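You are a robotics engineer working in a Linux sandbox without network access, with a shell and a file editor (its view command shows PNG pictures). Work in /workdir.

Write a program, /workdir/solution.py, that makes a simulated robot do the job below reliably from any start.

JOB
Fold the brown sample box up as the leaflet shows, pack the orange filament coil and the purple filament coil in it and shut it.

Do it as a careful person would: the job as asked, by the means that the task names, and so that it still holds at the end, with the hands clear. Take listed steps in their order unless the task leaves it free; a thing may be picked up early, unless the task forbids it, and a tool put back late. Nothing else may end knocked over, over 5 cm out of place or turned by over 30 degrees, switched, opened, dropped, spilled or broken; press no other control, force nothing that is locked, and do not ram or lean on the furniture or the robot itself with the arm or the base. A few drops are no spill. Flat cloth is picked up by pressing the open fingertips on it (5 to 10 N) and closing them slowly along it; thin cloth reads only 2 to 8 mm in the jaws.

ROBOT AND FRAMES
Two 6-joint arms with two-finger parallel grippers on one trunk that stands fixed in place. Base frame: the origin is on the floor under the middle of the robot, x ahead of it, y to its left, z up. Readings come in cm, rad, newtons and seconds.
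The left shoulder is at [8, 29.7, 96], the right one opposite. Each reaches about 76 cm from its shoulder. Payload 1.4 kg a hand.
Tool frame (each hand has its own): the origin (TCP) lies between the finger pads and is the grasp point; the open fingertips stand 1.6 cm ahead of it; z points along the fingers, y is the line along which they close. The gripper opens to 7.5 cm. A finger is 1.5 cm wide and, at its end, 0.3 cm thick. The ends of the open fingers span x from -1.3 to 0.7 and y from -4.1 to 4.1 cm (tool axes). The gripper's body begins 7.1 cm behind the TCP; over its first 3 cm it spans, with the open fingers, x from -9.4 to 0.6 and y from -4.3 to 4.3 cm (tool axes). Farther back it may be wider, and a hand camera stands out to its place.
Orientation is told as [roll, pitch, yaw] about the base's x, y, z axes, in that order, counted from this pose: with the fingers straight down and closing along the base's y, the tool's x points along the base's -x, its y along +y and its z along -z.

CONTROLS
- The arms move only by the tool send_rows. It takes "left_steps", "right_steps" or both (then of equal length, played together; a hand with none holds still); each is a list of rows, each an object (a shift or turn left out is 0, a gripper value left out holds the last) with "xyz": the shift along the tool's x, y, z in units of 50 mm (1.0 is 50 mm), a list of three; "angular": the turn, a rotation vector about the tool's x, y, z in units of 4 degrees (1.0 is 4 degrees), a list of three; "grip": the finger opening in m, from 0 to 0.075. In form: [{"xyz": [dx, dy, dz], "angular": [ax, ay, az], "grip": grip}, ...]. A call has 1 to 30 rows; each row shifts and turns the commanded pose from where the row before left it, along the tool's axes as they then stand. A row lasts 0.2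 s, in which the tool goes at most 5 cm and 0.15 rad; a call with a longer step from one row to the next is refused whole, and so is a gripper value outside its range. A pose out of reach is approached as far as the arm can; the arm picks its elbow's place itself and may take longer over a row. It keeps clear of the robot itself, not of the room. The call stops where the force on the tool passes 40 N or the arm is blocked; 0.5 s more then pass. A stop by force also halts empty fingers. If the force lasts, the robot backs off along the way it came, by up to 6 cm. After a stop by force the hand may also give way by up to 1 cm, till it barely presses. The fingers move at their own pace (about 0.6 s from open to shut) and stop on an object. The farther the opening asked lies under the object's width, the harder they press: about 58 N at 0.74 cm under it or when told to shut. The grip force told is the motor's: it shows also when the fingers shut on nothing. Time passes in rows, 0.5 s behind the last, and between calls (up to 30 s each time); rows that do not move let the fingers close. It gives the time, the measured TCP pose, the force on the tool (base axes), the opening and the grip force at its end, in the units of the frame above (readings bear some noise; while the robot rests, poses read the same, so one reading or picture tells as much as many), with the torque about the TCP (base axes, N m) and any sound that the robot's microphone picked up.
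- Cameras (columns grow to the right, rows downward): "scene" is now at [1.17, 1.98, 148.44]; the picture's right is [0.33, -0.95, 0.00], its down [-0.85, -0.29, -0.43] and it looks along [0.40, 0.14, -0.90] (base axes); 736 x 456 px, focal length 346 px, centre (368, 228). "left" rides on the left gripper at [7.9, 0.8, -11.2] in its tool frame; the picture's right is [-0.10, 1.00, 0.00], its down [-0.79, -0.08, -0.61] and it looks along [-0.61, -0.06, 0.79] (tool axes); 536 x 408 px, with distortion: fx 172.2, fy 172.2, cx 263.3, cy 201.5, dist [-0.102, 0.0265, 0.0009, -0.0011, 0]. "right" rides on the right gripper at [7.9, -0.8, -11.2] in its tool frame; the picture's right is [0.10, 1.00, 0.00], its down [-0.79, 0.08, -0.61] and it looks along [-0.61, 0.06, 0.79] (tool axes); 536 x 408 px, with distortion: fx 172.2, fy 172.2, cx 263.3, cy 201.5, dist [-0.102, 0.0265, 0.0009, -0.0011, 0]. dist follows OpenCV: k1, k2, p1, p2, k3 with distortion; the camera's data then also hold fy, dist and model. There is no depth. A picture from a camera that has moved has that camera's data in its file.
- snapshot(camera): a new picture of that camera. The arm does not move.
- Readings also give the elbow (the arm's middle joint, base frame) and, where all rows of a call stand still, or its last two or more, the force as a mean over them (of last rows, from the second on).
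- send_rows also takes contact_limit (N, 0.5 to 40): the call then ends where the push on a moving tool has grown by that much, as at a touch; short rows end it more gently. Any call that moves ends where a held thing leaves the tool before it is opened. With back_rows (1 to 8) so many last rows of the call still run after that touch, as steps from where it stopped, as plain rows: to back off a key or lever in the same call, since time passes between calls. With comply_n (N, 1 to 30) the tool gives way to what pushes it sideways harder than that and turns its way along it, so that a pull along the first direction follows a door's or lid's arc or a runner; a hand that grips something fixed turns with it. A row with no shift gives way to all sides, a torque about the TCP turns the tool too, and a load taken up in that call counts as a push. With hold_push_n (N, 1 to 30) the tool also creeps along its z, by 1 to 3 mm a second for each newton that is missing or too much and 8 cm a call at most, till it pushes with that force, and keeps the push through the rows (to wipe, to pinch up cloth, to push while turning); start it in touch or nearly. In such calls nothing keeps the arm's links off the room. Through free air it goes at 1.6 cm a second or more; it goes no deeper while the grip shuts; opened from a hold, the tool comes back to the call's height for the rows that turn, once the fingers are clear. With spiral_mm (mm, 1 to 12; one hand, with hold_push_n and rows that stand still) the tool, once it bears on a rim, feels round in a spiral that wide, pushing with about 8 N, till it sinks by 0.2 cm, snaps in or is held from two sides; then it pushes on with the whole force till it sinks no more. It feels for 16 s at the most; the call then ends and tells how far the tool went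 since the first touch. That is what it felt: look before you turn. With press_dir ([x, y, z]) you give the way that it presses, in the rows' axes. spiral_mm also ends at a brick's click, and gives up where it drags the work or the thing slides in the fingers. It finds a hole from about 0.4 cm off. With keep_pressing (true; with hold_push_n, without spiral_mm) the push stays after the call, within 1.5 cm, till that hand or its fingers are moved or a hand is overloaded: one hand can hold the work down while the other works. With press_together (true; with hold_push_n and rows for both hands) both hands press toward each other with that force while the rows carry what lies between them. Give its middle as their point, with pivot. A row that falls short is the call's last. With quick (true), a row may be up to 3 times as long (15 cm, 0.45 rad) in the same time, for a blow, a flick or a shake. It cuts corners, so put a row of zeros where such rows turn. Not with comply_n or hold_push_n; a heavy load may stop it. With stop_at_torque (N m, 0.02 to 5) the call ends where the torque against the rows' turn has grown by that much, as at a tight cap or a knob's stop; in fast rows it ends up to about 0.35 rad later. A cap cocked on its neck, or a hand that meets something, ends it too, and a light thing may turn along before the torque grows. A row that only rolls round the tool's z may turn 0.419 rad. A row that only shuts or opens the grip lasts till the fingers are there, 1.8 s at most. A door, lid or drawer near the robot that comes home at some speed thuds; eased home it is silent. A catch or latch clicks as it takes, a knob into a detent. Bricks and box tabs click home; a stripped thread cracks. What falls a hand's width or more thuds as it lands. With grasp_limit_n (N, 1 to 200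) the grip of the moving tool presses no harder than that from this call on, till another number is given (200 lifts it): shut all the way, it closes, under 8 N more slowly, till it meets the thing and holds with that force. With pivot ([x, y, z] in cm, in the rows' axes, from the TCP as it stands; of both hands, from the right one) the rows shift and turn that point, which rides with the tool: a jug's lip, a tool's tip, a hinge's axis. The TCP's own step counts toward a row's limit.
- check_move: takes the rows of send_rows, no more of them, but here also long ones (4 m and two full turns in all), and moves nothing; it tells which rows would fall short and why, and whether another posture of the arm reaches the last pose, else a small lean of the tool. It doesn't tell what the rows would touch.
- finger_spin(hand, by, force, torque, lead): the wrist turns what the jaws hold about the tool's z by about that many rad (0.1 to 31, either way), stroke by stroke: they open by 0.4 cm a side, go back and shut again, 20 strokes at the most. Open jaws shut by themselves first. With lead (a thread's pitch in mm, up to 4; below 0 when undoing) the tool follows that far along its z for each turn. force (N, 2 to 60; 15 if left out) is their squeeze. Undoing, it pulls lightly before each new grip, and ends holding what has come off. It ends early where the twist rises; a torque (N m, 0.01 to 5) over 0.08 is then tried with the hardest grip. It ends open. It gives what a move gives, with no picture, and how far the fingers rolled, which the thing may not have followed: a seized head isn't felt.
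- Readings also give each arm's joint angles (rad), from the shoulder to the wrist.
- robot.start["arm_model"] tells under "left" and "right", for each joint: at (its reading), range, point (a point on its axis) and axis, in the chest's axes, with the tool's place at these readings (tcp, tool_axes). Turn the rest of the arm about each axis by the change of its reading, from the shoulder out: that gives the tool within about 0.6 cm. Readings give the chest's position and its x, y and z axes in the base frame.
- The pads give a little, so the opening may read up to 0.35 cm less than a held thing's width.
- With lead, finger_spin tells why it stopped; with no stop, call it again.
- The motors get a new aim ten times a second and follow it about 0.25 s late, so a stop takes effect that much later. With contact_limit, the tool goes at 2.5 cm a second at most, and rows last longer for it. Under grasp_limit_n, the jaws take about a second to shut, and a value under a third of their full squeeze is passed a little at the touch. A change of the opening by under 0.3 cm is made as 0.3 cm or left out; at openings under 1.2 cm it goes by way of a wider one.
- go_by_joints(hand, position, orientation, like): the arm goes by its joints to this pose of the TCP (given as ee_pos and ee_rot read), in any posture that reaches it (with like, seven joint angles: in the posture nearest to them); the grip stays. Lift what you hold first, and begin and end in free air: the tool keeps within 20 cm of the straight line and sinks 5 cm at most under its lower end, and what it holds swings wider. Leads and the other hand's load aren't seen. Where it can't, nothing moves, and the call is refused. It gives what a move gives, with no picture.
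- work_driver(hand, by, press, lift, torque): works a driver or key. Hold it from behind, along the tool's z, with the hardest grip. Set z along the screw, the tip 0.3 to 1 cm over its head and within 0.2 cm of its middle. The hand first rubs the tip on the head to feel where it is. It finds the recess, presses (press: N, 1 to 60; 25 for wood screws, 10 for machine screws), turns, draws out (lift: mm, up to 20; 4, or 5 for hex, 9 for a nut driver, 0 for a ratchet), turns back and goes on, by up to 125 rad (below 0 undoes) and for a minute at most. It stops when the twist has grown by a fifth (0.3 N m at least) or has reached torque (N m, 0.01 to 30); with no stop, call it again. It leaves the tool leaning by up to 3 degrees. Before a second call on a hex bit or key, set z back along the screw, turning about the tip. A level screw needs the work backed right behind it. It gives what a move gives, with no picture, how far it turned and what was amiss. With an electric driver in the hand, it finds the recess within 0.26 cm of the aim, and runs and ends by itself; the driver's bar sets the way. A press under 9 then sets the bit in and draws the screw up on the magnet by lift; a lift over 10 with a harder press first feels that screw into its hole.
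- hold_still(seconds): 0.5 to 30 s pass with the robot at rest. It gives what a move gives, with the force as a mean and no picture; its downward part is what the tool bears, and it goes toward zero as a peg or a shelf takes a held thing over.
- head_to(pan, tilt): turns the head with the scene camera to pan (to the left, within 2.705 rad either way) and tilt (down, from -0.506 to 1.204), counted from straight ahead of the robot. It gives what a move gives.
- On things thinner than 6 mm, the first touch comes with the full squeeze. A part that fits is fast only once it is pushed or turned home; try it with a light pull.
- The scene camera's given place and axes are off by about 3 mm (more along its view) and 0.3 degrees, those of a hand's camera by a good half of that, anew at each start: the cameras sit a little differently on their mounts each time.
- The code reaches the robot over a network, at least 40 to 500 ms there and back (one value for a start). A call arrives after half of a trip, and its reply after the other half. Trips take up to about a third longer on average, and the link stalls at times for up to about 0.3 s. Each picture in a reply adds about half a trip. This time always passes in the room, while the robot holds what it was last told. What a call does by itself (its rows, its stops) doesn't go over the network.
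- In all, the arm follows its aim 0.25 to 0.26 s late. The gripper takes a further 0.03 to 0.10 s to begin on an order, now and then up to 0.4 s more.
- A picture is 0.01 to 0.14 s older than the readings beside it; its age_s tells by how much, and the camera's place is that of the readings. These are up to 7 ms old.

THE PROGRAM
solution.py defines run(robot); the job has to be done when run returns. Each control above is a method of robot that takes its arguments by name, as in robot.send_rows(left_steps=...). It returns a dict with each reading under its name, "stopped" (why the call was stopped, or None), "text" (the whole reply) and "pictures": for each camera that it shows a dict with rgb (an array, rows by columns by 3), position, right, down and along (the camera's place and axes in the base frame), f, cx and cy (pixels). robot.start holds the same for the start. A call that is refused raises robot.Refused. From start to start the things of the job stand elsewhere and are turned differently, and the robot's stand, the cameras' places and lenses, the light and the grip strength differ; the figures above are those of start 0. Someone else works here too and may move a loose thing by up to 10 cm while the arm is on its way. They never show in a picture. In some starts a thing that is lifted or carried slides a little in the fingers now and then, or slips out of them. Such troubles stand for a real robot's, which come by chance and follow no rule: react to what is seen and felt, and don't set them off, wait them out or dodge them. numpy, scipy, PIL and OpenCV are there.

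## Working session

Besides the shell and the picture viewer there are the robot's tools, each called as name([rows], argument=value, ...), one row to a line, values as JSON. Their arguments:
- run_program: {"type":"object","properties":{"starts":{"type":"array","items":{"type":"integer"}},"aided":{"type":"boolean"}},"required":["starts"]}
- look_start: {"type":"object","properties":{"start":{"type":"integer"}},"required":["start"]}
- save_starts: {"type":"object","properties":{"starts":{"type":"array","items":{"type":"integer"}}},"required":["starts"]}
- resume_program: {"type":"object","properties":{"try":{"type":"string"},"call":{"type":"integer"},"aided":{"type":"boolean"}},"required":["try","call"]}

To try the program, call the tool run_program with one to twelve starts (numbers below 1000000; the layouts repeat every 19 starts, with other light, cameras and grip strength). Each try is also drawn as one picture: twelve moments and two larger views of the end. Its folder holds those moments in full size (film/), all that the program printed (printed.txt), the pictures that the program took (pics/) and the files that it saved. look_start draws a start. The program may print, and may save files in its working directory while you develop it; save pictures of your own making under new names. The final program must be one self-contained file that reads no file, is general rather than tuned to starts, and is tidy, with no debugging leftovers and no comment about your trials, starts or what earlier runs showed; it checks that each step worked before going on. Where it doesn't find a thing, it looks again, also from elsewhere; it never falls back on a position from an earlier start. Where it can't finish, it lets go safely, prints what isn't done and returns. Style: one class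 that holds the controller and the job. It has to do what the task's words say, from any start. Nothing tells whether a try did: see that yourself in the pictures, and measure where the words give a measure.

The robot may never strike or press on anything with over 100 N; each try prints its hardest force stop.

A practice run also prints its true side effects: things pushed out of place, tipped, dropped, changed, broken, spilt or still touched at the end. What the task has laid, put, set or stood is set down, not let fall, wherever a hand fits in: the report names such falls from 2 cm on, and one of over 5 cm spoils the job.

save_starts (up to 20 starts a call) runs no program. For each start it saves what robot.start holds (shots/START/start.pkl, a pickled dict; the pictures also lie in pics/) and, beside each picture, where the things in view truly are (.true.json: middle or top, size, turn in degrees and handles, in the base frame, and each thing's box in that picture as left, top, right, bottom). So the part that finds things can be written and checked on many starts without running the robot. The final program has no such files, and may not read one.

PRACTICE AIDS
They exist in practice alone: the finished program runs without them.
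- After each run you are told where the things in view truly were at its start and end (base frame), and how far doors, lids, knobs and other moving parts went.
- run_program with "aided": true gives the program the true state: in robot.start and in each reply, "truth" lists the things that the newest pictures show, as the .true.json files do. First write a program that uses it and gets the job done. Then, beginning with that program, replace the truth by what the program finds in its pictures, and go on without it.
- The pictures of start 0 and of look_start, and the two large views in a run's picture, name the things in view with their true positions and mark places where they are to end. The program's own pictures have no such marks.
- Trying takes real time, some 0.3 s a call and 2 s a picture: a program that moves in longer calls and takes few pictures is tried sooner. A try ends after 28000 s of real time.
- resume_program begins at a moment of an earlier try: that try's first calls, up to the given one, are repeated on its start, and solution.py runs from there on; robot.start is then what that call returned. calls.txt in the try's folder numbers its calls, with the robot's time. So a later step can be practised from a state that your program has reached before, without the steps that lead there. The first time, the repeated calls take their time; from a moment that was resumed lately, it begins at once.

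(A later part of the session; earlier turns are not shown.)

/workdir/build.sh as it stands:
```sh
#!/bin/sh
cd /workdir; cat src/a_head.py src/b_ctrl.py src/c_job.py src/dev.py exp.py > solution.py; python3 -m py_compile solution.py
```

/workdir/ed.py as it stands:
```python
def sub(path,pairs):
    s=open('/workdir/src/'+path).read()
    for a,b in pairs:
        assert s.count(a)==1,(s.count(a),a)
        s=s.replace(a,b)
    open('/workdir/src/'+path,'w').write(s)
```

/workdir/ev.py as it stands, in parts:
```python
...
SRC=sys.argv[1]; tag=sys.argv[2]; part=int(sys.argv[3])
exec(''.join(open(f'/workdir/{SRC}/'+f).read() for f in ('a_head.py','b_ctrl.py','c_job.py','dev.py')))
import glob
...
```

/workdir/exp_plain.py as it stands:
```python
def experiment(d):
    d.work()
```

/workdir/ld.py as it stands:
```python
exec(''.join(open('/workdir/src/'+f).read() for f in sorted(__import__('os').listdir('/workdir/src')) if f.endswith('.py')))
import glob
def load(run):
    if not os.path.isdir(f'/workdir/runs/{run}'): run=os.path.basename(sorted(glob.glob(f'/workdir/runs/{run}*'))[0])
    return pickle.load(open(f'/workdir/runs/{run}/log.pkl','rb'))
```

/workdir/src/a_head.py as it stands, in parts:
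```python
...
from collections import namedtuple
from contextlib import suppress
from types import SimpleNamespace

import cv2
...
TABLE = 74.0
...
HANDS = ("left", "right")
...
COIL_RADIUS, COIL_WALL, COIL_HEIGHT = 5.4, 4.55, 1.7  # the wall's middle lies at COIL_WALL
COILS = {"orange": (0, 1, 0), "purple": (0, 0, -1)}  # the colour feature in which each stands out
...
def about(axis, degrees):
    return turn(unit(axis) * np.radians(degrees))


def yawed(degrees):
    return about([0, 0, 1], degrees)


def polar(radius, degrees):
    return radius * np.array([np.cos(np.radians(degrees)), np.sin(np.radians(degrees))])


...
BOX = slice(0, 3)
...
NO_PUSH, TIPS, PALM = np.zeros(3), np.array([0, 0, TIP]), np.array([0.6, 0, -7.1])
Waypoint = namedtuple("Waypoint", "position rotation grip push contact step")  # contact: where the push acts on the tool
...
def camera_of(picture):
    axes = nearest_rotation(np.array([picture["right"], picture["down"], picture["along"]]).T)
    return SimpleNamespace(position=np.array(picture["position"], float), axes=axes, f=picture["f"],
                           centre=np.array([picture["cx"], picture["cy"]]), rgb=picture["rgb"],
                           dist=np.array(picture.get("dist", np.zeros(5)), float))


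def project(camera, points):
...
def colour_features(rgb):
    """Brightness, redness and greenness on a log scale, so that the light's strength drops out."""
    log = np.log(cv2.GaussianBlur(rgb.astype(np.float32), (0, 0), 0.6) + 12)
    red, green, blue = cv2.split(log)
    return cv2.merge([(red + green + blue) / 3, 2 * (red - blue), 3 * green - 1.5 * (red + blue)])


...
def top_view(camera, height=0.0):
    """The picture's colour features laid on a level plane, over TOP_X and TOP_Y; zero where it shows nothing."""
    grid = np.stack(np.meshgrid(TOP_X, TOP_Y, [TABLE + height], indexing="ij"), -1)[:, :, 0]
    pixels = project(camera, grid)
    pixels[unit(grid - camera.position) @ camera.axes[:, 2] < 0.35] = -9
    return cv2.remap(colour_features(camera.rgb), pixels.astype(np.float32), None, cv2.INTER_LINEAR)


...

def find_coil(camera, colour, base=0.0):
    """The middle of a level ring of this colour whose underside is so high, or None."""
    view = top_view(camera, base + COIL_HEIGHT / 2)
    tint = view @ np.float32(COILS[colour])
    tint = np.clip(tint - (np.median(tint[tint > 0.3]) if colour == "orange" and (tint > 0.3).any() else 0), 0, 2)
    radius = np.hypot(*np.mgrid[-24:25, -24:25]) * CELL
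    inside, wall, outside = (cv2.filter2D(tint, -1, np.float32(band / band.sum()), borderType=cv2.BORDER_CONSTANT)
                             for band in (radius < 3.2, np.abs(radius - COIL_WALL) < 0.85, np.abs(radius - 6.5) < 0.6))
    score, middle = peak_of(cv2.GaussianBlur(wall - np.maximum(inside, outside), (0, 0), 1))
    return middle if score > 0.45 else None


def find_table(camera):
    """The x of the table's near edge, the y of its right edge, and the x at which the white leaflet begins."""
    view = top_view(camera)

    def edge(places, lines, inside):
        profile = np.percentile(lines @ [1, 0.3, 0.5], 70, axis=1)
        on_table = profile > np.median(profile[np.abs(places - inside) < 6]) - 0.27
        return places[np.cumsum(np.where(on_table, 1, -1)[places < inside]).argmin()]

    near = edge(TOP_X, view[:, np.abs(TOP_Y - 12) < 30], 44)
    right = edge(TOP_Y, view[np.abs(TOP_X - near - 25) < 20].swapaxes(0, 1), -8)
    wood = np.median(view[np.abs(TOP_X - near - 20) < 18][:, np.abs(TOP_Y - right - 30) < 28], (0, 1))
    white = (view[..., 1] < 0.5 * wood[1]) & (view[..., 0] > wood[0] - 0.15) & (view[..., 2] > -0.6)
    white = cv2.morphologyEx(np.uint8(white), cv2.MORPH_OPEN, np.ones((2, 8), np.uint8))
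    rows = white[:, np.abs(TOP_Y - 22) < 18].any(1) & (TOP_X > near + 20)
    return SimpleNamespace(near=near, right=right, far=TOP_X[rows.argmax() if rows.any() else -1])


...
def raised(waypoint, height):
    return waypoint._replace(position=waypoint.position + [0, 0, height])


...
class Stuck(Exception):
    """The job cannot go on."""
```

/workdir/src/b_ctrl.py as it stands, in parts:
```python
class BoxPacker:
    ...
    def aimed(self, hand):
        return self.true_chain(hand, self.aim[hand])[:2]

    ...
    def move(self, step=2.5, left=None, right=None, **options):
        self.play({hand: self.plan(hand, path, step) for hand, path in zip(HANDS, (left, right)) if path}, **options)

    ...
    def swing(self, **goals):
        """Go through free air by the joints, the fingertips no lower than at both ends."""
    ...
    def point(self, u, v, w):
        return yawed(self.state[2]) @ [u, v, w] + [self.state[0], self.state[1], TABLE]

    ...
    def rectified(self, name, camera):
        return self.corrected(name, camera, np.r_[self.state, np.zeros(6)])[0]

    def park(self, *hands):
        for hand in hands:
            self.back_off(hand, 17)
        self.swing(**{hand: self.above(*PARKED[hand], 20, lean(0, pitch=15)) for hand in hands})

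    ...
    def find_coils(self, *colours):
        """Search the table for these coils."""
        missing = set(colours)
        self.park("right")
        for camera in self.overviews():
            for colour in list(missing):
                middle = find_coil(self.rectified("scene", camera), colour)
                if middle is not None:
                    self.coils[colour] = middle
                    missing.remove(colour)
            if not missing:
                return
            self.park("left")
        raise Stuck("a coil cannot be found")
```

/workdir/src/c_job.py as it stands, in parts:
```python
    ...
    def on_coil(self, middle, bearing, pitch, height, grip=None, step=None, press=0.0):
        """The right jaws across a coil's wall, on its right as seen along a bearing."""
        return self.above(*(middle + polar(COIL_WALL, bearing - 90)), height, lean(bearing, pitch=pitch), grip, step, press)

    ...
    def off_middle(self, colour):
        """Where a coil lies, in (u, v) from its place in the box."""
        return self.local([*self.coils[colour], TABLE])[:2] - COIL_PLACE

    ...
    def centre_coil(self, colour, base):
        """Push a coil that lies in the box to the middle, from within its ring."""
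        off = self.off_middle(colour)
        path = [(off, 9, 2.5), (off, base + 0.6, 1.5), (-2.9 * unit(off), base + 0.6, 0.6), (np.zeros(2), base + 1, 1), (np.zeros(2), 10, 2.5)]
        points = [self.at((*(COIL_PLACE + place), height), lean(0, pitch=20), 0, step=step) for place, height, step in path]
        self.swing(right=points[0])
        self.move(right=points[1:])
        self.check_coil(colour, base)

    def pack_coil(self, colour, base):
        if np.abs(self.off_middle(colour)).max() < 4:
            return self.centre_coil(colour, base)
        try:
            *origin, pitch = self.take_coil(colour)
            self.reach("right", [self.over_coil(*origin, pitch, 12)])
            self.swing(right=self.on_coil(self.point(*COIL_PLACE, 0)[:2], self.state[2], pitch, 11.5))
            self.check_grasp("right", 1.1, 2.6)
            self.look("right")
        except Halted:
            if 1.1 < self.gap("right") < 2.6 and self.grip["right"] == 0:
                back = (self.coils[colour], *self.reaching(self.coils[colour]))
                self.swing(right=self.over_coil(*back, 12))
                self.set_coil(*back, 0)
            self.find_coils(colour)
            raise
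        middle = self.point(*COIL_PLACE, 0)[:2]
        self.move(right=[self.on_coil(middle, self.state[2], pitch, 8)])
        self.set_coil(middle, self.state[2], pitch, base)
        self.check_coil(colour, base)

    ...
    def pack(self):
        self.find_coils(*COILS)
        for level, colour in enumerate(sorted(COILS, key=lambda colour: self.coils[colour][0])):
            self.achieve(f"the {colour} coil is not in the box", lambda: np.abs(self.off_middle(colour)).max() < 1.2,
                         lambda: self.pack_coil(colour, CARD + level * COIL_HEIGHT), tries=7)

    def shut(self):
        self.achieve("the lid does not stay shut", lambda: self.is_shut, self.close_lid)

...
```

View /workdir/v/lean.jpg

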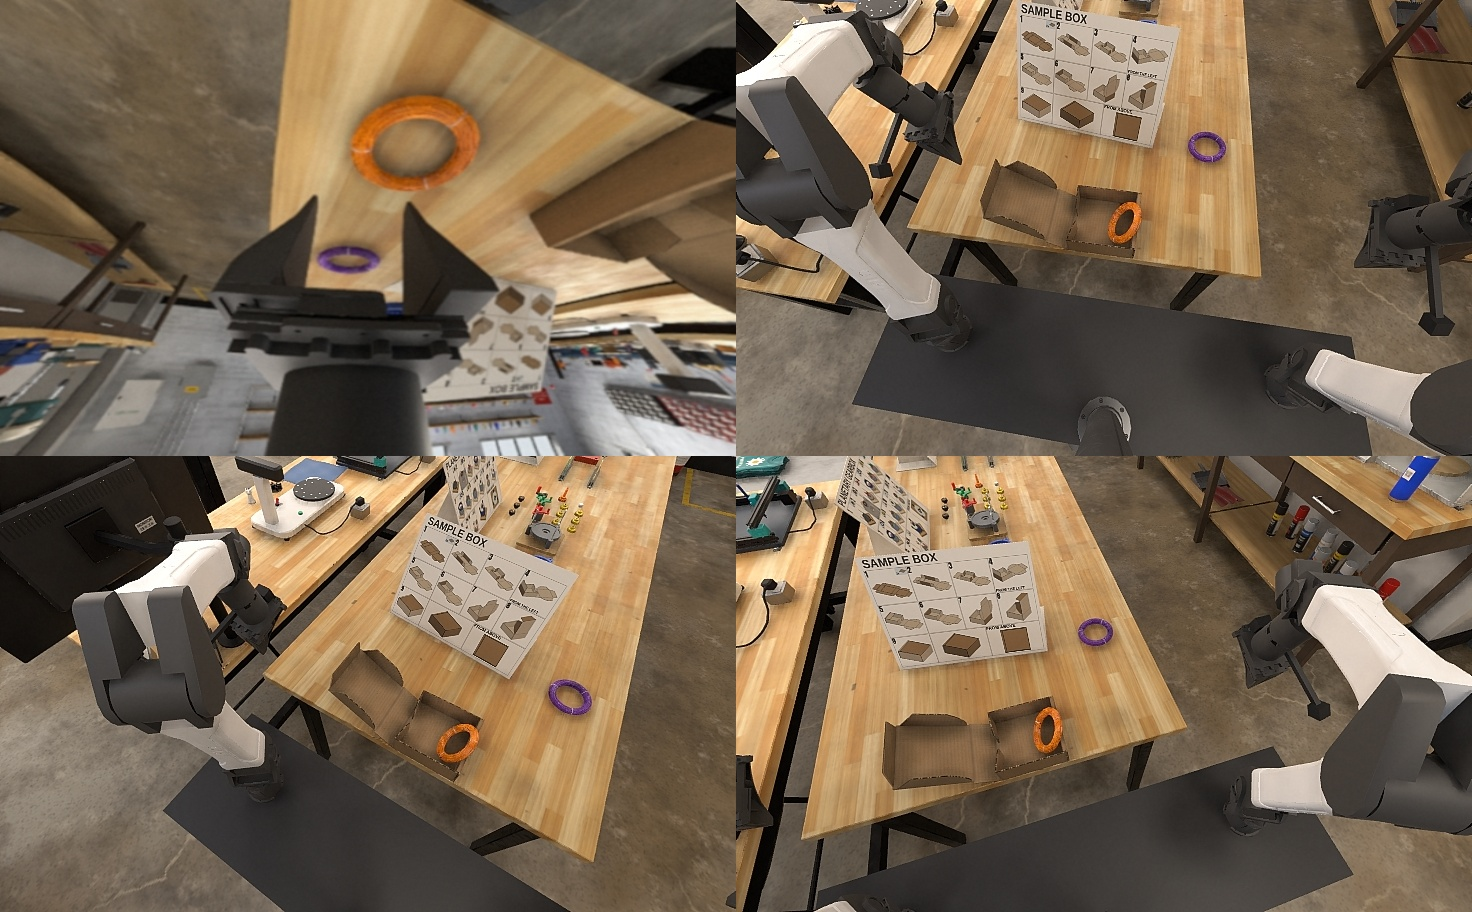

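```bash
cd /workdir && python3 - <<'E'
from ed import sub
sub('a_head.py',[('''def find_coil(camera, colour, base=0.0):
    """The middle of a level ring of this colour whose underside is so high, or None."""
    view = top_view(camera, base + COIL_HEIGHT / 2)
    tint = view @ np.float32(COILS[colour])
    tint = np.clip(tint - (np.median(tint[tint > 0.3]) if colour == "orange" and (tint > 0.3).any() else 0), 0, 2)
''','''def tint_of(features, colour):
    """How much of a coil's colour each pixel has; of orange, only what is more than the wood's."""
    tint = features @ np.float32(COILS[colour])
    return np.clip(tint - (np.median(tint[tint > 0.3]) if colour == "orange" and (tint > 0.3).any() else 0), 0, 2)


def find_coil(camera, colour, base=0.0):
    """The middle of a level ring of this colour whose underside is so high, or None."""
    tint = tint_of(top_view(camera, base + COIL_HEIGHT / 2), colour)
'''),
('''def find_table(camera):
''','''def find_leaning_coil(camera, colour, box):
    """The middle and the downhill bearing of a ring that leans on a wall of the box at this x, y and yaw, or None."""
    tint = tint_of(colour_features(camera.rgb), colour)
    circle = np.array([[*polar(1, angle), 0] for angle in range(0, 360, 15)])
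    off, along = np.mgrid[0.5:5.5:0.5, -8:8:0.5].reshape(2, -1)
    found = []
    for wall, side, tilt in product(box[2] + np.arange(0, 360, 90), (-1, 1), range(20, 71, 10)):
        downhill, height = wall + 90 - 90 * side, TABLE + 1 + polar(COIL_WALL, tilt)[1]
        middles = np.c_[7.8 + side * off, along, 0 * off] @ yawed(wall).T + [*box[:2], height]
        ring = circle @ (yawed(downhill) @ about([0, 1, 0], tilt)).T
        inside, rim, outside = (cv2.remap(tint, np.float32(project(camera, middles[:, None] + radius * ring)), None,
                                          cv2.INTER_LINEAR).mean(1) for radius in (2.3, COIL_WALL, 7))
        scores = rim - np.maximum(inside, outside)
        found.append((scores.max(), middles[scores.argmax(), :2], downhill))
    score, middle, downhill = max(found, key=lambda each: each[0])
    print(score)
    return (middle, downhill) if score > 0.45 else None


def find_table(camera):
'''),
("from contextlib import suppress\n","from contextlib import suppress\nfrom itertools import product\n")])
E
cat > t9.py <<'E'
from ld import *
log=load('071_start758'); b=BoxPacker.__new__(BoxPacker); b.arms=log[0]['arms']; ims=[]
for e in log:
    r=e['reply']
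    if e['call']!='snapshot' and 'left_joint angles' in r: b.now=r
    if e['call']=='snapshot' and e['n']>log[-1]['n']-26 and e['kw']['camera']=='scene':
        name=e['kw']['camera']; b.state=e['state']; cam=b.rectified(name,camera_of(r['pictures'][name]))
        print(e['n'],name,[(t['name'][:6],t['centre'],t['tilt']) for t in r['truth'] if 'coil' in t['name']])
        t=time.time()
        for c in COILS: print(c,find_leaning_coil(cam,c,b.state[BOX]))
        print(time.time()-t)
E
python3 t9.py
```

```text
320 scene [('orange', [40.9, -21.3, 74.8], 0), ('purple', [67.4, -19.3, 74.8], 0)]
0.15695962
orange None
0.0009298548
purple None
0.08831787109375
334 scene [('orange', [37.4, 1.4, 78.5], 49), ('purple', [67.4, -19.3, 74.8], 0)]
1.4027761
orange (array([37.22,  1.58]), np.float64(449.94923139642447))
0.014558257
purple None
0.0850226879119873
337 scene [('orange', [37.4, 1.4, 78.5], 49), ('purple', [67.4, -19.3, 74.8], 0)]
1.4242057
orange (array([37.22,  1.58]), np.float64(449.94923139642447))
0.012314481
purple None
0.08355975151062012
340 scene [('orange', [37.4, 1.4, 78.5], 49), ('purple', [67.4, -19.3, 74.8], 0)]
1.4697764
orange (array([37.72,  1.58]), np.float64(449.94923139642447))
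0.023937063
purple None
0.0845937728881836
```

```bash
cd /workdir && python3 - <<'E'
from ed import sub
sub('a_head.py',[('''    """The middle and the downhill bearing of a ring that leans on a wall of the box at this x, y and yaw, or None."""
''','''    """The middle of a ring of this colour that leans on a wall of the box at this x, y and yaw, or None."""
'''),
('''        downhill, height = wall + 90 - 90 * side, TABLE + 1 + polar(COIL_WALL, tilt)[1]
        middles = np.c_[7.8 + side * off, along, 0 * off] @ yawed(wall).T + [*box[:2], height]
        ring = circle @ (yawed(downhill) @ about([0, 1, 0], tilt)).T
''','''        middles = np.c_[7.8 + side * off, along, 0 * off] @ yawed(wall).T + [*box[:2], TABLE + 1 + polar(COIL_WALL, tilt)[1]]
        ring = circle @ (yawed(wall) @ about([0, 1, 0], side * tilt)).T
'''),
('''        found.append((scores.max(), middles[scores.argmax(), :2], downhill))
    score, middle, downhill = max(found, key=lambda each: each[0])
    print(score)
    return (middle, downhill) if score > 0.45 else None
''','''        found.append((scores.max(), *middles[scores.argmax(), :2]))
    score, *middle = max(found)
    return np.array(middle) if score > 0.55 else None
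''')])
sub('b_ctrl.py',[('''        """Search the table for these coils."""
''','''        """Search the table for these coils; one that lies level nowhere may lean on the box."""
'''),
('''            self.park("left")
        raise Stuck("a coil cannot be found")
''','''            self.park("left")
        for colour in missing:
            middle = find_leaning_coil(self.rectified("scene", camera), colour, self.state[BOX])
            if middle is None:
                raise Stuck(f"the {colour} coil cannot be found")
            self.coils[colour] = middle
''')])
sub('c_job.py',[('''        """Push a coil that lies in the box to the middle, from within its ring."""
''','''        """Draw a coil that lies or leans in the box to the middle, from within its ring."""
'''),
("path = [(off, 9, 2.5),","path = [(off, 11, 2.5),"),
("if np.abs(self.off_middle(colour)).max() < 4:","if np.abs(self.off_middle(colour)).max() < 7.5:")])
E
python3 t9.py | tail -n 4
cat > exp.py <<'E'
RESUME=('071_start758',320)
def experiment(d):
    import os
    k=int(open('/workdir/k.txt').read())
    def drop(place):
        d.p('SCENARIO drop',place); d.move(right=[raised(Waypoint(*d.aimed('right'),0,NO_PUSH,TIPS,None),8)])
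        d.swing(right=d.on_coil(d.point(*place,0)[:2],d.state[2],25,10))
        p,R=d.aimed('right'); w=Waypoint(p,R,4,NO_PUSH,TIPS,None); d.move(right=[w]*4); d.move(right=[w._replace(grip=0)]*6)
    plan={0:{'orange':(0,-6),'purple':(0,-6)},1:{'orange':(1,0),'purple':(0,-10)},2:{'orange':(6,0),'purple':(2,1)}}[k]
    f=d.take_coil
    def g(c):
        r=f(c)
        if c in plan: drop(plan.pop(c))
        return r
    d.take_coil=g
    d.pack(); d.shut(); d.park(*HANDS)
E
echo 0 > k.txt; sh build.sh; grep -n "^319\|^320\|^321" runs/071_start758/calls.txt | cut -c1-150
```

```text
340 scene [('orange', [37.4, 1.4, 78.5], 49), ('purple', [67.4, -19.3, 74.8], 0)]
orange [37.72  1.58]
purple None
0.08066558837890625
319:319 682.4 s send_rows
320:320 682.5 s snapshot
321:321 684.9 s send_rows
```

```bash
cd /workdir && sed -i "s/RESUME=('071_start758',320)/RESUME=('071_start758',319)/" exp.py && sh build.sh
```

```text
(no output)
```

resume_program(try="071_start758", call=319, aided=true)

```text
start 758: the program ran to its end; ended at 844 s after 84 calls; force stops 2, the hardest at 40 N; side effects: sample purple was dropped, not set down; purple filament coil was let fall 6 cm into its place; picture: runs/072_start758/film.png
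truly, at the start (base frame, cm): brown sample box middle [46.0, 9.5, 74.1], turned 3.0 degrees; orange filament coil middle [40.9, -21.3, 74.8], turned -96.0 degrees; brown sample box inside top [46.0, 9.7, 74.3], turned 3.0 degrees; purple filament coil middle [67.4, -19.3, 74.8], turned 56.0 degrees; brown sample box inner wall middle [47.1, -8.0, 74.1], turned to -0.0 degrees (shut 90.0, open 0.0); brown sample box left front ear middle [36.1, -1.8, 74.1], turned to -0.0 degrees (shut 90.0, open 0.0); brown sample box wall top middle [46.9, -4.8, 74.1], turned to -0.0 degrees (shut 90.0, open 0.0); brown sample box front wall middle [46.7, -1.5, 74.1], turned to -0.0 degrees (shut 90.0, open 0.0); brown sample box left lid wing middle [35.3, 30.9, 74.1], turned to 0.0 degrees (shut 90.0, open 0.0); brown sample box lid flap middle [44.2, 41.2, 74.1], turned to 0.0 degrees (shut 90.0, open 0.0); brown sample box left side middle [35.5, 8.9, 74.1], turned to -0.0 degrees (shut 90.0, open 0.0); brown sample box right front ear middle [57.2, -0.6, 74.1], turned to -0.0 degrees (shut 90.0, open 0.0); brown sample box lid middle [44.8, 31.1, 74.1], turned to 0.0 degrees (shut 90.0, open 0.0); third computer middle [26.5, 76.0, 82.6], turned 150.0 degrees; brown sample box left back ear middle [34.9, 19.6, 74.1], turned to 0.0 degrees (shut 90.0, open 0.0); brown sample box right side middle [56.6, 10.1, 74.1], turned to -0.0 degrees (shut 90.0, open 0.0)
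truly, at the end (base frame, cm): brown sample box middle [38.2, 4.9, 74.1], turned 1.0 degrees; orange filament coil middle [38.4, 4.9, 75.1], turned -106.0 degrees; brown sample box inside top [38.1, 5.0, 74.3], turned 1.0 degrees; purple filament coil middle [38.1, 4.2, 76.8], turned 56.0 degrees; third computer middle [26.5, 76.0, 82.6], turned 150.0 degrees; brown sample box left back ear middle [33.3, 12.3, 77.1], turned to 96.8 degrees (shut 90.0, open 0.0); brown sample box back wall middle [38.1, 13.1, 77.1], turned to 88.7 degrees (shut 90.0, open 0.0); brown sample box wall top middle [38.2, -3.0, 80.0], turned to 87.1 degrees (shut 90.0, open 0.0); brown sample box left front ear middle [33.5, -3.0, 77.1], turned to 89.6 degrees (shut 90.0, open 0.0); brown sample box front wall middle [38.2, -3.3, 77.1], turned to 89.5 degrees (shut 90.0, open 0.0); brown sample box inner wall middle [38.2, -2.6, 77.1], turned to 92.2 degrees (shut 90.0, open 0.0); brown sample box lid flap middle [38.2, -2.2, 77.1], turned to 87.0 degrees (shut 90.0, open 0.0); brown sample box left lid wing middle [30.9, 5.1, 77.5], turned to 88.3 degrees (shut 90.0, open 0.0); brown sample box right front ear middle [43.0, -2.9, 77.1], turned to 89.6 degrees (shut 90.0, open 0.0); brown sample box lid middle [38.1, 5.5, 79.7], turned to 93.0 degrees (shut 90.0, open 0.0); brown sample box left side middle [30.5, 4.8, 77.1], turned to 89.9 degrees (shut 90.0, open 0.0)
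truly, parts that move: brown sample box inner wall turns from 90 (shut) to 0 (open) degrees: -0 at the start, -0 to 127.2 on the way, 92.2 at the end; brown sample box left front ear turns from 90 (shut) to 0 (open) degrees: -0 at the start, -17.2 to 150 on the way, 89.6 at the end; brown sample box wall top turns from 90 (shut) to 0 (open) degrees: -0 at the start, -0.9 to 90.7 on the way, 87.1 at the end; brown sample box front wall turns from 90 (shut) to 0 (open) degrees: -0 at the start, -0.2 to 90.5 on the way, 89.5 at the end; brown sample box left lid wing turns from 90 (shut) to 0 (open) degrees: 0 at the start, 0 to 156.6 on the way, 88.3 at the end; brown sample box lid flap turns from 90 (shut) to 0 (open) degrees: 0 at the start, 0 to 126.6 on the way, 87 at the end; brown sample box left side turns from 90 (shut) to 0 (open) degrees: -0 at the start, -0 to 142.7 on the way, 89.9 at the end; brown sample box right front ear turns from 90 (shut) to 0 (open) degrees: -0 at the start, -9.4 to 147.7 on the way, 89.6 at the end
```

```bash
cd /workdir && grep -E "SCEN|coil|HALT|DONE|STUCK|TEXT" runs/072_start758/trace.txt | cut -c1-150; echo 1 > k.txt
```

```text
#321 coil orange (40.8,-21.4) true ([40.9, -21.3, 74.8], 0)
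#321 coil purple (67.5,-19.3) true ([67.4, -19.3, 74.8], 0)
#326 coil orange (40.8,-21.7) true ([40.3, -21.8, 76.8], 2)
SCENARIO drop (0, -6)
#342 coil orange (37.2,1.1) true ([37.6, 0.8, 78.8], 54)
HALT 342 pack_coil check_grasp : the jaws do not hold what they should
#348 coil orange (38.1,5.6) true ([37.8, 5.4, 75.1], 0)
#351 coil orange (38.1,5.9) true ([37.8, 5.5, 75.1], 0)
DONE 351 t=742 the orange coil is not in the bo | front=90 top=88 inner=91 back=28 flap=66 Sn=90 Wn=87? EnF=90 EnB=100 Sf=90 Wf=91? EfF=90 EfB=95 | bo
#356 coil purple (66.3,-19.9) true ([65.3, -20.0, 75.0], 2)
SCENARIO drop (0, -6)
   TEXT right hand OOR: row 1 (row 1: the arm can't take that pose from this posture; short by 0.0 cm and 0.052 rad)
#367 coil purple (40.5,3.8) true ([39.6, 3.7, 76.9], 21)
HALT 367 pack_coil check_grasp : the jaws do not hold what they should
#372 coil purple (37.8,5.3) true ([37.5, 4.9, 76.8], 0)
DONE 372 t=788 the purple coil is not in the bo | front=90 top=88 inner=91 back=28 flap=66 Sn=90 Wn=87 EnF=90 EnB=100 Sf=90 Wf=91? EfF=90 EfB=95 | box
DONE 400 t=837 the lid does not stay shut | front=90 top=87 inner=92 back=89 lid=93 flap=87 Sn=90 Wn=88 EnF=90 EnB=97 Sf=90? Wf=91? EfF=90 EfB=96 | bo
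```

resume_program(try="071_start758", call=319, aided=true)

```text
start 758: the program ran to its end; ended at 831 s after 79 calls; force stops 0; side effects: sample orange was dropped, not set down; orange filament coil was let fall 7 cm into its place; picture: runs/073_start758/film.png
truly, at the start (base frame, cm): brown sample box middle [46.0, 9.5, 74.1], turned 3.0 degrees; orange filament coil middle [40.9, -21.3, 74.8], turned -96.0 degrees; brown sample box inside top [46.0, 9.7, 74.3], turned 3.0 degrees; purple filament coil middle [67.4, -19.3, 74.8], turned 56.0 degrees; brown sample box inner wall middle [47.1, -8.0, 74.1], turned to -0.0 degrees (shut 90.0, open 0.0); brown sample box left front ear middle [36.1, -1.8, 74.1], turned to -0.0 degrees (shut 90.0, open 0.0); brown sample box wall top middle [46.9, -4.8, 74.1], turned to -0.0 degrees (shut 90.0, open 0.0); brown sample box front wall middle [46.7, -1.5, 74.1], turned to -0.0 degrees (shut 90.0, open 0.0); brown sample box left lid wing middle [35.3, 30.9, 74.1], turned to 0.0 degrees (shut 90.0, open 0.0); brown sample box lid flap middle [44.2, 41.2, 74.1], turned to 0.0 degrees (shut 90.0, open 0.0); brown sample box left side middle [35.5, 8.9, 74.1], turned to -0.0 degrees (shut 90.0, open 0.0); brown sample box right front ear middle [57.2, -0.6, 74.1], turned to -0.0 degrees (shut 90.0, open 0.0); brown sample box lid middle [44.8, 31.1, 74.1], turned to 0.0 degrees (shut 90.0, open 0.0); third computer middle [26.5, 76.0, 82.6], turned 150.0 degrees; brown sample box left back ear middle [34.9, 19.6, 74.1], turned to 0.0 degrees (shut 90.0, open 0.0); brown sample box right side middle [56.6, 10.1, 74.1], turned to -0.0 degrees (shut 90.0, open 0.0)
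truly, at the end (base frame, cm): brown sample box middle [38.1, 5.5, 74.1], turned -1.0 degrees; orange filament coil middle [38.3, 4.7, 75.1], turned -113.0 degrees; brown sample box inside top [38.1, 5.7, 74.3], turned -1.0 degrees; purple filament coil middle [37.9, 5.7, 76.8], turned 34.0 degrees; third computer middle [26.5, 76.0, 82.6], turned 150.0 degrees; brown sample box left back ear middle [33.5, 13.0, 77.0], turned to 98.9 degrees (shut 90.0, open 0.0); brown sample box back wall middle [38.2, 13.8, 77.1], turned to 88.9 degrees (shut 90.0, open 0.0); brown sample box right back ear middle [43.0, 13.0, 77.1], turned to 96.1 degrees (shut 90.0, open 0.0); brown sample box wall top middle [38.0, -2.3, 80.0], turned to 87.0 degrees (shut 90.0, open 0.0); brown sample box front wall middle [38.0, -2.6, 77.1], turned to 89.5 degrees (shut 90.0, open 0.0); brown sample box inner wall middle [38.0, -1.9, 77.1], turned to 92.2 degrees (shut 90.0, open 0.0); brown sample box lid flap middle [38.0, -1.5, 76.9], turned to 86.6 degrees (shut 90.0, open 0.0); brown sample box left lid wing middle [30.9, 6.0, 77.4], turned to 88.3 degrees (shut 90.0, open 0.0); brown sample box lid middle [38.1, 6.2, 79.6], turned to 93.4 degrees (shut 90.0, open 0.0); brown sample box left side middle [30.5, 5.6, 77.1], turned to 90.0 degrees (shut 90.0, open 0.0)
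truly, parts that move: brown sample box inner wall turns from 90 (shut) to 0 (open) degrees: -0 at the start, -0 to 92.2 on the way, 92.2 at the end; brown sample box left front ear turns from 90 (shut) to 0 (open) degrees: -0 at the start, -0 to -0 on the way, -0 at the end; brown sample box wall top turns from 90 (shut) to 0 (open) degrees: -0 at the start, -0 to 88.1 on the way, 87 at the end; brown sample box front wall turns from 90 (shut) to 0 (open) degrees: -0 at the start, -0 to 90.4 on the way, 89.5 at the end; brown sample box left lid wing turns from 90 (shut) to 0 (open) degrees: 0 at the start, 0 to 88.3 on the way, 88.3 at the end; brown sample box lid flap turns from 90 (shut) to 0 (open) degrees: 0 at the start, 0 to 120.8 on the way, 86.6 at the end; brown sample box left side turns from 90 (shut) to 0 (open) degrees: -0 at the start, -0 to 90 on the way, 90 at the end; brown sample box right front ear turns from 90 (shut) to 0 (open) degrees: -0 at the start, -0 to -0 on the way, -0 at the end
```

```bash
cd /workdir && grep -E "SCEN|coil|HALT|DONE|STUCK|TEXT" runs/073_start758/trace.txt | cut -c1-150; echo 2 > k.txt
```

```text
#321 coil orange (40.8,-21.4) true ([40.9, -21.3, 74.8], 0)
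#321 coil purple (67.5,-19.3) true ([67.4, -19.3, 74.8], 0)
#326 coil orange (40.8,-21.7) true ([40.3, -21.8, 76.6], 2)
SCENARIO drop (1, 0)
#335 coil orange (38.1,5.6) true ([38.0, 5.6, 75.1], 0)
HALT 335 pack_coil check_grasp : the jaws do not hold what they should
DONE 337 t=717 the orange coil is not in the bo | front=90 top=88 inner=91 back=32 flap=66 Sn=90 Wn=87 EnF=90? EnB=100 Sf=90? Wf=91 EfF=90? EfB=95 | b
#342 coil purple (66.3,-19.9) true ([65.0, -19.9, 75.0], 2)
SCENARIO drop (0, -10)
   TEXT right hand OOR: row 1 (row 1: the arm can't take that pose from this posture; short by 0.0 cm and 0.052 rad)
#353 coil purple (36.9,-7.6) true ([36.9, -7.5, 74.8], 0)
HALT 353 pack_coil check_grasp : the jaws do not hold what they should
#360 coil purple (36.9,-7.6) true ([36.3, -7.6, 76.9], 2)
#367 coil purple (37.8,6.8) true ([37.6, 6.6, 76.8], 0)
DONE 367 t=777 the purple coil is not in the bo | front=90 top=88 inner=91 back=31 flap=66 Sn=90 Wn=87 EnF=90? EnB=100 Sf=90 Wf=91 EfF=90? EfB=95 | bo
DONE 395 t=824 the lid does not stay shut | front=90 top=87 inner=92 back=89 lid=93 flap=87 Sn=90 Wn=88 EnF=90? EnB=99 Sf=90 Wf=91 EfF=90? EfB=96 | bo
```

resume_program(try="071_start758", call=319, aided=true)

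```text
start 758: the program ran to its end; ended at 818 s after 68 calls; force stops 0; side effects: sample orange was dropped, not set down; sample purple was dropped, not set down; orange filament coil was let fall 7 cm into its place; purple filament coil was let fall 5 cm into its place; picture: runs/074_start758/film.png
truly, at the start (base frame, cm): brown sample box middle [46.0, 9.5, 74.1], turned 3.0 degrees; orange filament coil middle [40.9, -21.3, 74.8], turned -96.0 degrees; brown sample box inside top [46.0, 9.7, 74.3], turned 3.0 degrees; purple filament coil middle [67.4, -19.3, 74.8], turned 56.0 degrees; brown sample box inner wall middle [47.1, -8.0, 74.1], turned to -0.0 degrees (shut 90.0, open 0.0); brown sample box left front ear middle [36.1, -1.8, 74.1], turned to -0.0 degrees (shut 90.0, open 0.0); brown sample box wall top middle [46.9, -4.8, 74.1], turned to -0.0 degrees (shut 90.0, open 0.0); brown sample box front wall middle [46.7, -1.5, 74.1], turned to -0.0 degrees (shut 90.0, open 0.0); brown sample box left lid wing middle [35.3, 30.9, 74.1], turned to 0.0 degrees (shut 90.0, open 0.0); brown sample box lid flap middle [44.2, 41.2, 74.1], turned to 0.0 degrees (shut 90.0, open 0.0); brown sample box left side middle [35.5, 8.9, 74.1], turned to -0.0 degrees (shut 90.0, open 0.0); brown sample box right front ear middle [57.2, -0.6, 74.1], turned to -0.0 degrees (shut 90.0, open 0.0); brown sample box lid middle [44.8, 31.1, 74.1], turned to 0.0 degrees (shut 90.0, open 0.0); third computer middle [26.5, 76.0, 82.6], turned 150.0 degrees; brown sample box left back ear middle [34.9, 19.6, 74.1], turned to 0.0 degrees (shut 90.0, open 0.0); brown sample box right side middle [56.6, 10.1, 74.1], turned to -0.0 degrees (shut 90.0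, open 0.0)
truly, at the end (base frame, cm): brown sample box middle [38.1, 5.8, 74.1], turned 0.0 degrees; orange filament coil middle [39.3, 5.8, 75.1], turned -103.0 degrees; brown sample box inside top [38.1, 6.0, 74.3], turned 0.0 degrees; purple filament coil middle [37.9, 6.1, 76.8], turned 67.0 degrees; third computer middle [26.5, 76.0, 82.6], turned 150.0 degrees; brown sample box left back ear middle [33.3, 13.3, 77.1], turned to 96.6 degrees (shut 90.0, open 0.0); brown sample box back wall middle [38.0, 14.0, 77.1], turned to 88.7 degrees (shut 90.0, open 0.0); brown sample box right back ear middle [42.8, 13.3, 77.1], turned to 96.3 degrees (shut 90.0, open 0.0); brown sample box wall top middle [38.1, -2.0, 80.0], turned to 87.3 degrees (shut 90.0, open 0.0); brown sample box left lid wing middle [30.8, 6.2, 77.4], turned to 88.3 degrees (shut 90.0, open 0.0); brown sample box front wall middle [38.1, -2.4, 77.1], turned to 89.5 degrees (shut 90.0, open 0.0); brown sample box lid middle [38.1, 6.5, 79.7], turned to 93.4 degrees (shut 90.0, open 0.0); brown sample box left side middle [30.4, 5.8, 77.1], turned to 89.9 degrees (shut 90.0, open 0.0); brown sample box inner wall middle [38.1, -1.6, 77.1], turned to 91.9 degrees (shut 90.0, open 0.0); brown sample box lid flap middle [38.1, -1.2, 77.0], turned to 86.6 degrees (shut 90.0, open 0.0)
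truly, parts that move: brown sample box inner wall turns from 90 (shut) to 0 (open) degrees: -0 at the start, -0 to 91.9 on the way, 91.9 at the end; brown sample box left front ear turns from 90 (shut) to 0 (open) degrees: -0 at the start, -0 to -0 on the way, -0 at the end; brown sample box wall top turns from 90 (shut) to 0 (open) degrees: -0 at the start, -0 to 88.1 on the way, 87.3 at the end; brown sample box front wall turns from 90 (shut) to 0 (open) degrees: -0 at the start, -0 to 90.4 on the way, 89.5 at the end; brown sample box left lid wing turns from 90 (shut) to 0 (open) degrees: 0 at the start, 0 to 88.3 on the way, 88.3 at the end; brown sample box lid flap turns from 90 (shut) to 0 (open) degrees: 0 at the start, 0 to 121.6 on the way, 86.6 at the end; brown sample box left side turns from 90 (shut) to 0 (open) degrees: -0 at the start, -0 to 89.9 on the way, 89.9 at the end; brown sample box right front ear turns from 90 (shut) to 0 (open) degrees: -0 at the start, -0 to -0 on the way, -0 at the end
```

```bash
cd /workdir && grep -E "SCEN|coil|HALT|DONE|STUCK|TEXT" runs/074_start758/trace.txt | cut -c1-150
```

```text
#321 coil orange (40.8,-21.4) true ([40.9, -21.3, 74.8], 0)
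#321 coil purple (67.5,-19.3) true ([67.4, -19.3, 74.8], 0)
#326 coil orange (40.8,-21.7) true ([40.2, -21.8, 76.6], 2)
SCENARIO drop (6, 0)
#335 coil orange (40.2,5.9) true ([39.9, 6.1, 75.1], 0)
HALT 335 pack_coil check_grasp : the jaws do not hold what they should
#340 coil orange (39.0,6.8) true ([38.8, 6.5, 75.1], 0)
DONE 340 t=728 the orange coil is not in the bo | front=90 top=88 inner=91 back=30 flap=66 Sn=90 Wn=87 EnF=90? EnB=100 Sf=90 Wf=91 EfF=90? EfB=95 | bo
#345 coil purple (66.0,-19.9) true ([64.9, -20.4, 75.1], 2)
SCENARIO drop (2, 1)
#354 coil purple (38.4,7.1) true ([37.4, 6.8, 76.8], 0)
HALT 354 pack_coil check_grasp : the jaws do not hold what they should
DONE 356 t=762 the purple coil is not in the bo | front=90 top=88 inner=91 back=30 flap=66 Sn=90 Wn=87 EnF=90? EnB=100 Sf=90? Wf=91 EfF=90? EfB=95 | b
DONE 384 t=811 the lid does not stay shut | front=90 top=87 inner=92 back=89 lid=93 flap=87 Sn=90 Wn=88 EnF=90? EnB=97 Sf=90 Wf=91 EfF=90? EfB=96 | bo
```

```bash
cd /workdir && cp exp.py exp_074.py && cp exp_plain.py exp.py && python3 - <<'E'
import ast,re,collections
src=''.join(open('src/'+f).read() for f in('a_head.py','b_ctrl.py','c_job.py'))
tree=ast.parse(src); words=collections.Counter(re.findall(r'[A-Za-z_]\w*',re.sub(r'""".*?"""|#.*?\n','',src,flags=re.S)))
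print('once:',[w for w,c in words.items() if c==1 and re.search(r'(def %s\b|\b%s\b[ ,]*=[^=]|import.*\b%s\b)'%(w,w,w),src)])
for f in ast.walk(tree):
    if isinstance(f,ast.FunctionDef):
        stored={n.id for n in ast.walk(f) if isinstance(n,ast.Name) and isinstance(n.ctx,ast.Store)}|{a.arg for a in f.args.args}
        loaded={n.id for n in ast.walk(f) if isinstance(n,ast.Name) and isinstance(n.ctx,ast.Load)}
        if stored-loaded-{'_','self'}: print(f.name,stored-loaded-{'_','self'})
for f in('a_head.py','b_ctrl.py','c_job.py'):
    for i,l in enumerate(open('src/'+f),1):
        if len(l)>121: print(f,i,len(l)-1,l.rstrip())
E
which black flake8 pyflakes ruff
```

```text
once: ['numpy', 'dtype', 'borderMode', 'indexing', 'reverse', '__init__', 'orientation', 'like', 'drawn', 'full_matrices', 'sigmaX', 'sigmaY', 'work']
a_head.py 166 121 Waypoint = namedtuple("Waypoint", "position rotation grip push contact step")  # contact: where the push acts on the tool
a_head.py 314 125         middles = np.c_[7.8 + side * off, along, 0 * off] @ yawed(wall).T + [*box[:2], TABLE + 1 + polar(COIL_WALL, tilt)[1]]
b_ctrl.py 90 122         self.lead[hand] = np.clip(self.lead[hand] + (row.joints + bias - self.aim[hand] - self.bias[hand]) / 0.008, -1, 1)
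b_ctrl.py 232 122                             for part, step in ((0.02, ONE_ROW), (0.04, ONE_ROW), (0.06, ONE_ROW), (0.1, ONE_ROW), (1, 2))]
b_ctrl.py 306 122         cov = np.diag(np.r_[np.zeros(SIZE), np.repeat([0.12, 0.006] if name in HANDS else [0.02, 0.0003], 3) ** 2] + 1e-8)
b_ctrl.py 346 124                 peak = (response * np.exp(-(edges.offsets - expected[:, None]) ** 2 / (2 * max(width, 1.5) ** 2))).argmax(1)
b_ctrl.py 357 130         share = sum(found.sum() / (each.response.any(1).sum() + 20) for found, each in ((weight > 0.4, edges), (clear, wide))) / 2
b_ctrl.py 396 126             guesses = np.vstack([best, guesses + random.normal(size=guesses.shape) * np.minimum(0.5 * blur / strengths, 0.5)])
c_job.py 26 121         """The shut fingertips over the box's floor, so far from its middle towards that hand, leaning from the other."""
c_job.py 28 129         pitch = np.interp(self.point(u, side * v, 0)[0], [27, 34], [-10, 15])  # near the trunk, the camera must stay clear of it
c_job.py 73 121             stages.append({hand: point._replace(push=point.push + 4.2 * unit(point.position - stages[-1][hand].position))
c_job.py 105 121         self.swing(**{hand: self.at((0, 14, 12), lean(0), 0) if hand == "left" else self.above(32, -25, 14, lean(0), 0)})
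c_job.py 110 121         """The left jaws across a crease: the inner fingertip so far out and up from it, the outer one raised by roll."""
c_job.py 139 126         self.move(left=[self.jaws(name, (inner, 1.4 + up), level, gap), self.jaws(name, (inner, CARD), level, gap, step=0.5)])
c_job.py 159 123         path = [self.jaws(name, (out - 6, up + 1.5), 0, 7.5), self.jaws(name, (out - 6, up - depth + 0.3), 0, 7.5, step=1)]
c_job.py 173 121                   + [self.jaws(name, (out - 5, up - 1.5), 0, 7.5, step=1), self.jaws(name, (out - 5, up + 1.5), 0, 7.5)])
c_job.py 198 123                         self.jaws(name, (-behind, CARD), 2, 7.5, step=1), self.jaws(name, (-behind, width + 1.5), 2, 7.5)])
c_job.py 204 128             cramped = (self.state[0] - place[0]) * polar(1, CREASES[name].bearing)[0] > 1.5  # the hand leans out over the panel
c_job.py 234 124         """While the right hand holds the box down, lay a side wall over onto the floor, so that it springs back upright."""
c_job.py 238 123             return self.at((side * (7.65 + out), 4, up), lean(-90, -90, 18), 0, push=(-side * inward, 0, -down), step=step)
c_job.py 343 122         self.achieve("the last ear does not stay in", lambda: self.fold(last) >= EAR_IN, lambda: self.fold_last_ear(last))
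c_job.py 354 122         self.move(right=[self.on_inner(0, 3.6, 0, ONE_ROW, a, np.interp(a, [40, 77], [-6, 17])) for a in steps(77, 40, 6)]
c_job.py 406 122         self.move(left=[self.on_floor("left", 1, 2.5, CARD), self.on_floor("left", 1, 4, 10), self.on_back_ears(10, 7.5)])
c_job.py 409 127         self.move(left=[self.on_back_ears(7.5, 7.5), self.on_back_ears(6.2, 7.5, 0, 0.5), self.on_back_ears(6.2, 7.5, 8, 0.5)])
c_job.py 410 122         self.move(left=[self.on_back_ears(6.2 - 0.7 * part, 7.5 - 2.4 * part, 10, ONE_ROW) for part in steps(0, 1, 0.15)])
c_job.py 415 132         for slope, radius, ahead, down in ((38, 1.9, 5, 16), (45, 2.1, 5, 18), (55, 2.4, 4, 16), (65, 2.8, 2, 10), (75, 3.2, 2, 8)):
c_job.py 417 125             self.insist(right=[self.folding(w - (v + 8.3) / np.tan(np.radians(slope)), 90, 90 + slope, radius, ahead, down)])
c_job.py 512 127                   + [self.on_flap(30, start + 28, 3, 4.5), self.on_flap(30, start + 28, 8, 4.5), self.on_flap(30, 0, 11, 4.5)])
c_job.py 533 123         self.move(left=[self.nudging("left", lid_face(a, lid + 4, np.interp(a, [30, 70], [13, 7])), 52, (-1.5, 0), ONE_ROW)
c_job.py 550 123         for back, lid, radius, roll, force, dip in ((back, 0, 6, 62, 1, 0), (65, 8, 5, 62, 2, 5), (80, 10, 4.6, 60, 3, 10),
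c_job.py 551 132                                                     (90, 18, 4.5, 56, 3, 20), (90, 32, 4.8, 52, 3, 25), (90, 46, 5.4, 47, 2.5, 30)):
c_job.py 552 121             self.move(left=[self.nudging("left", lid_face(back, max(lid, rest), radius), roll, -polar(force, dip), 0.6)],
c_job.py 571 126         for lid, flap, push, force in ((start, rest + 12, (1, 0), 2), (start, 98, (2, 0), 2.5), (start + 1, 114, (2.5, 0), 3),
c_job.py 592 128         self.move(right=[pressing(90, 0), self.nudging("right", (-5.5, 8), 30, step=0.5), self.nudging("right", (-14, 14), 45)])
c_job.py 626 124         return self.above(*(middle + polar(COIL_WALL, bearing - 90)), height, lean(bearing, pitch=pitch), grip, step, press)
c_job.py 636 126         """The bearing of a place from the right shoulder, and the least pitch that reaches a coil there with a bent elbow."""
c_job.py 647 127         """Go over a coil, see where it lies now, and lift it by its wall; gives its place and the hand's bearing and pitch."""
c_job.py 658 121         self.reach("right", [self.over_coil(*grasp, 8, 5.5), self.on_coil(*grasp, 4), self.on_coil(*grasp, 0.3, step=1)])
c_job.py 668 122         self.insist(right=[self.on_coil(*place, base + 2, step=1.5), self.on_coil(*place, base + 0.3, step=0.7, press=2)])
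c_job.py 669 126         self.move(right=[self.on_coil(*place, base + 0.3, 2.7)] * 3 + [self.on_coil(*place, 10, step=1.5)], grasp_limit_n=200)
c_job.py 672 121         """The free room round a coil at this place, to the box and to where it and the right fingers will be at work."""
c_job.py 674 133         box = np.vstack([SIDES[name][0] @ rotation[:2, :2].T + shift[:2] for name, rotation, shift in zip(NAMES, rotations, shifts)])
c_job.py 677 136                  for xs, low in (((self.far_x - 14, self.near_x + 14), -4), ((x - 11.5, x + 11.5), y - 16.5), ((x - 2, x + 7), y - 22))]
c_job.py 690 138         spot = min((np.array([x, y]) for x in np.arange(self.table.near + 6, 58) for y in np.arange(self.table.right + 3.5, 0)), key=cost)
c_job.py 719 144         path = [(off, 11, 2.5), (off, base + 0.6, 1.5), (-2.9 * unit(off), base + 0.6, 0.6), (np.zeros(2), base + 1, 1), (np.zeros(2), 10, 2.5)]
c_job.py 720 124         points = [self.at((*(COIL_PLACE + place), height), lean(0, pitch=20), 0, step=step) for place, height, step in path]which: no black in (/usr/local/sbin:/usr/local/bin:/usr/sbin:/usr/bin:/sbin:/bin)
which: no flake8 in (/usr/local/sbin:/usr/local/bin:/usr/sbin:/usr/bin:/sbin:/bin)
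which: no pyflakes in (/usr/local/sbin:/usr/local/bin:/usr/sbin:/usr/bin:/sbin:/bin)
which: no ruff in (/usr/local/sbin:/usr/local/bin:/usr/sbin:/usr/bin:/sbin:/bin)
```

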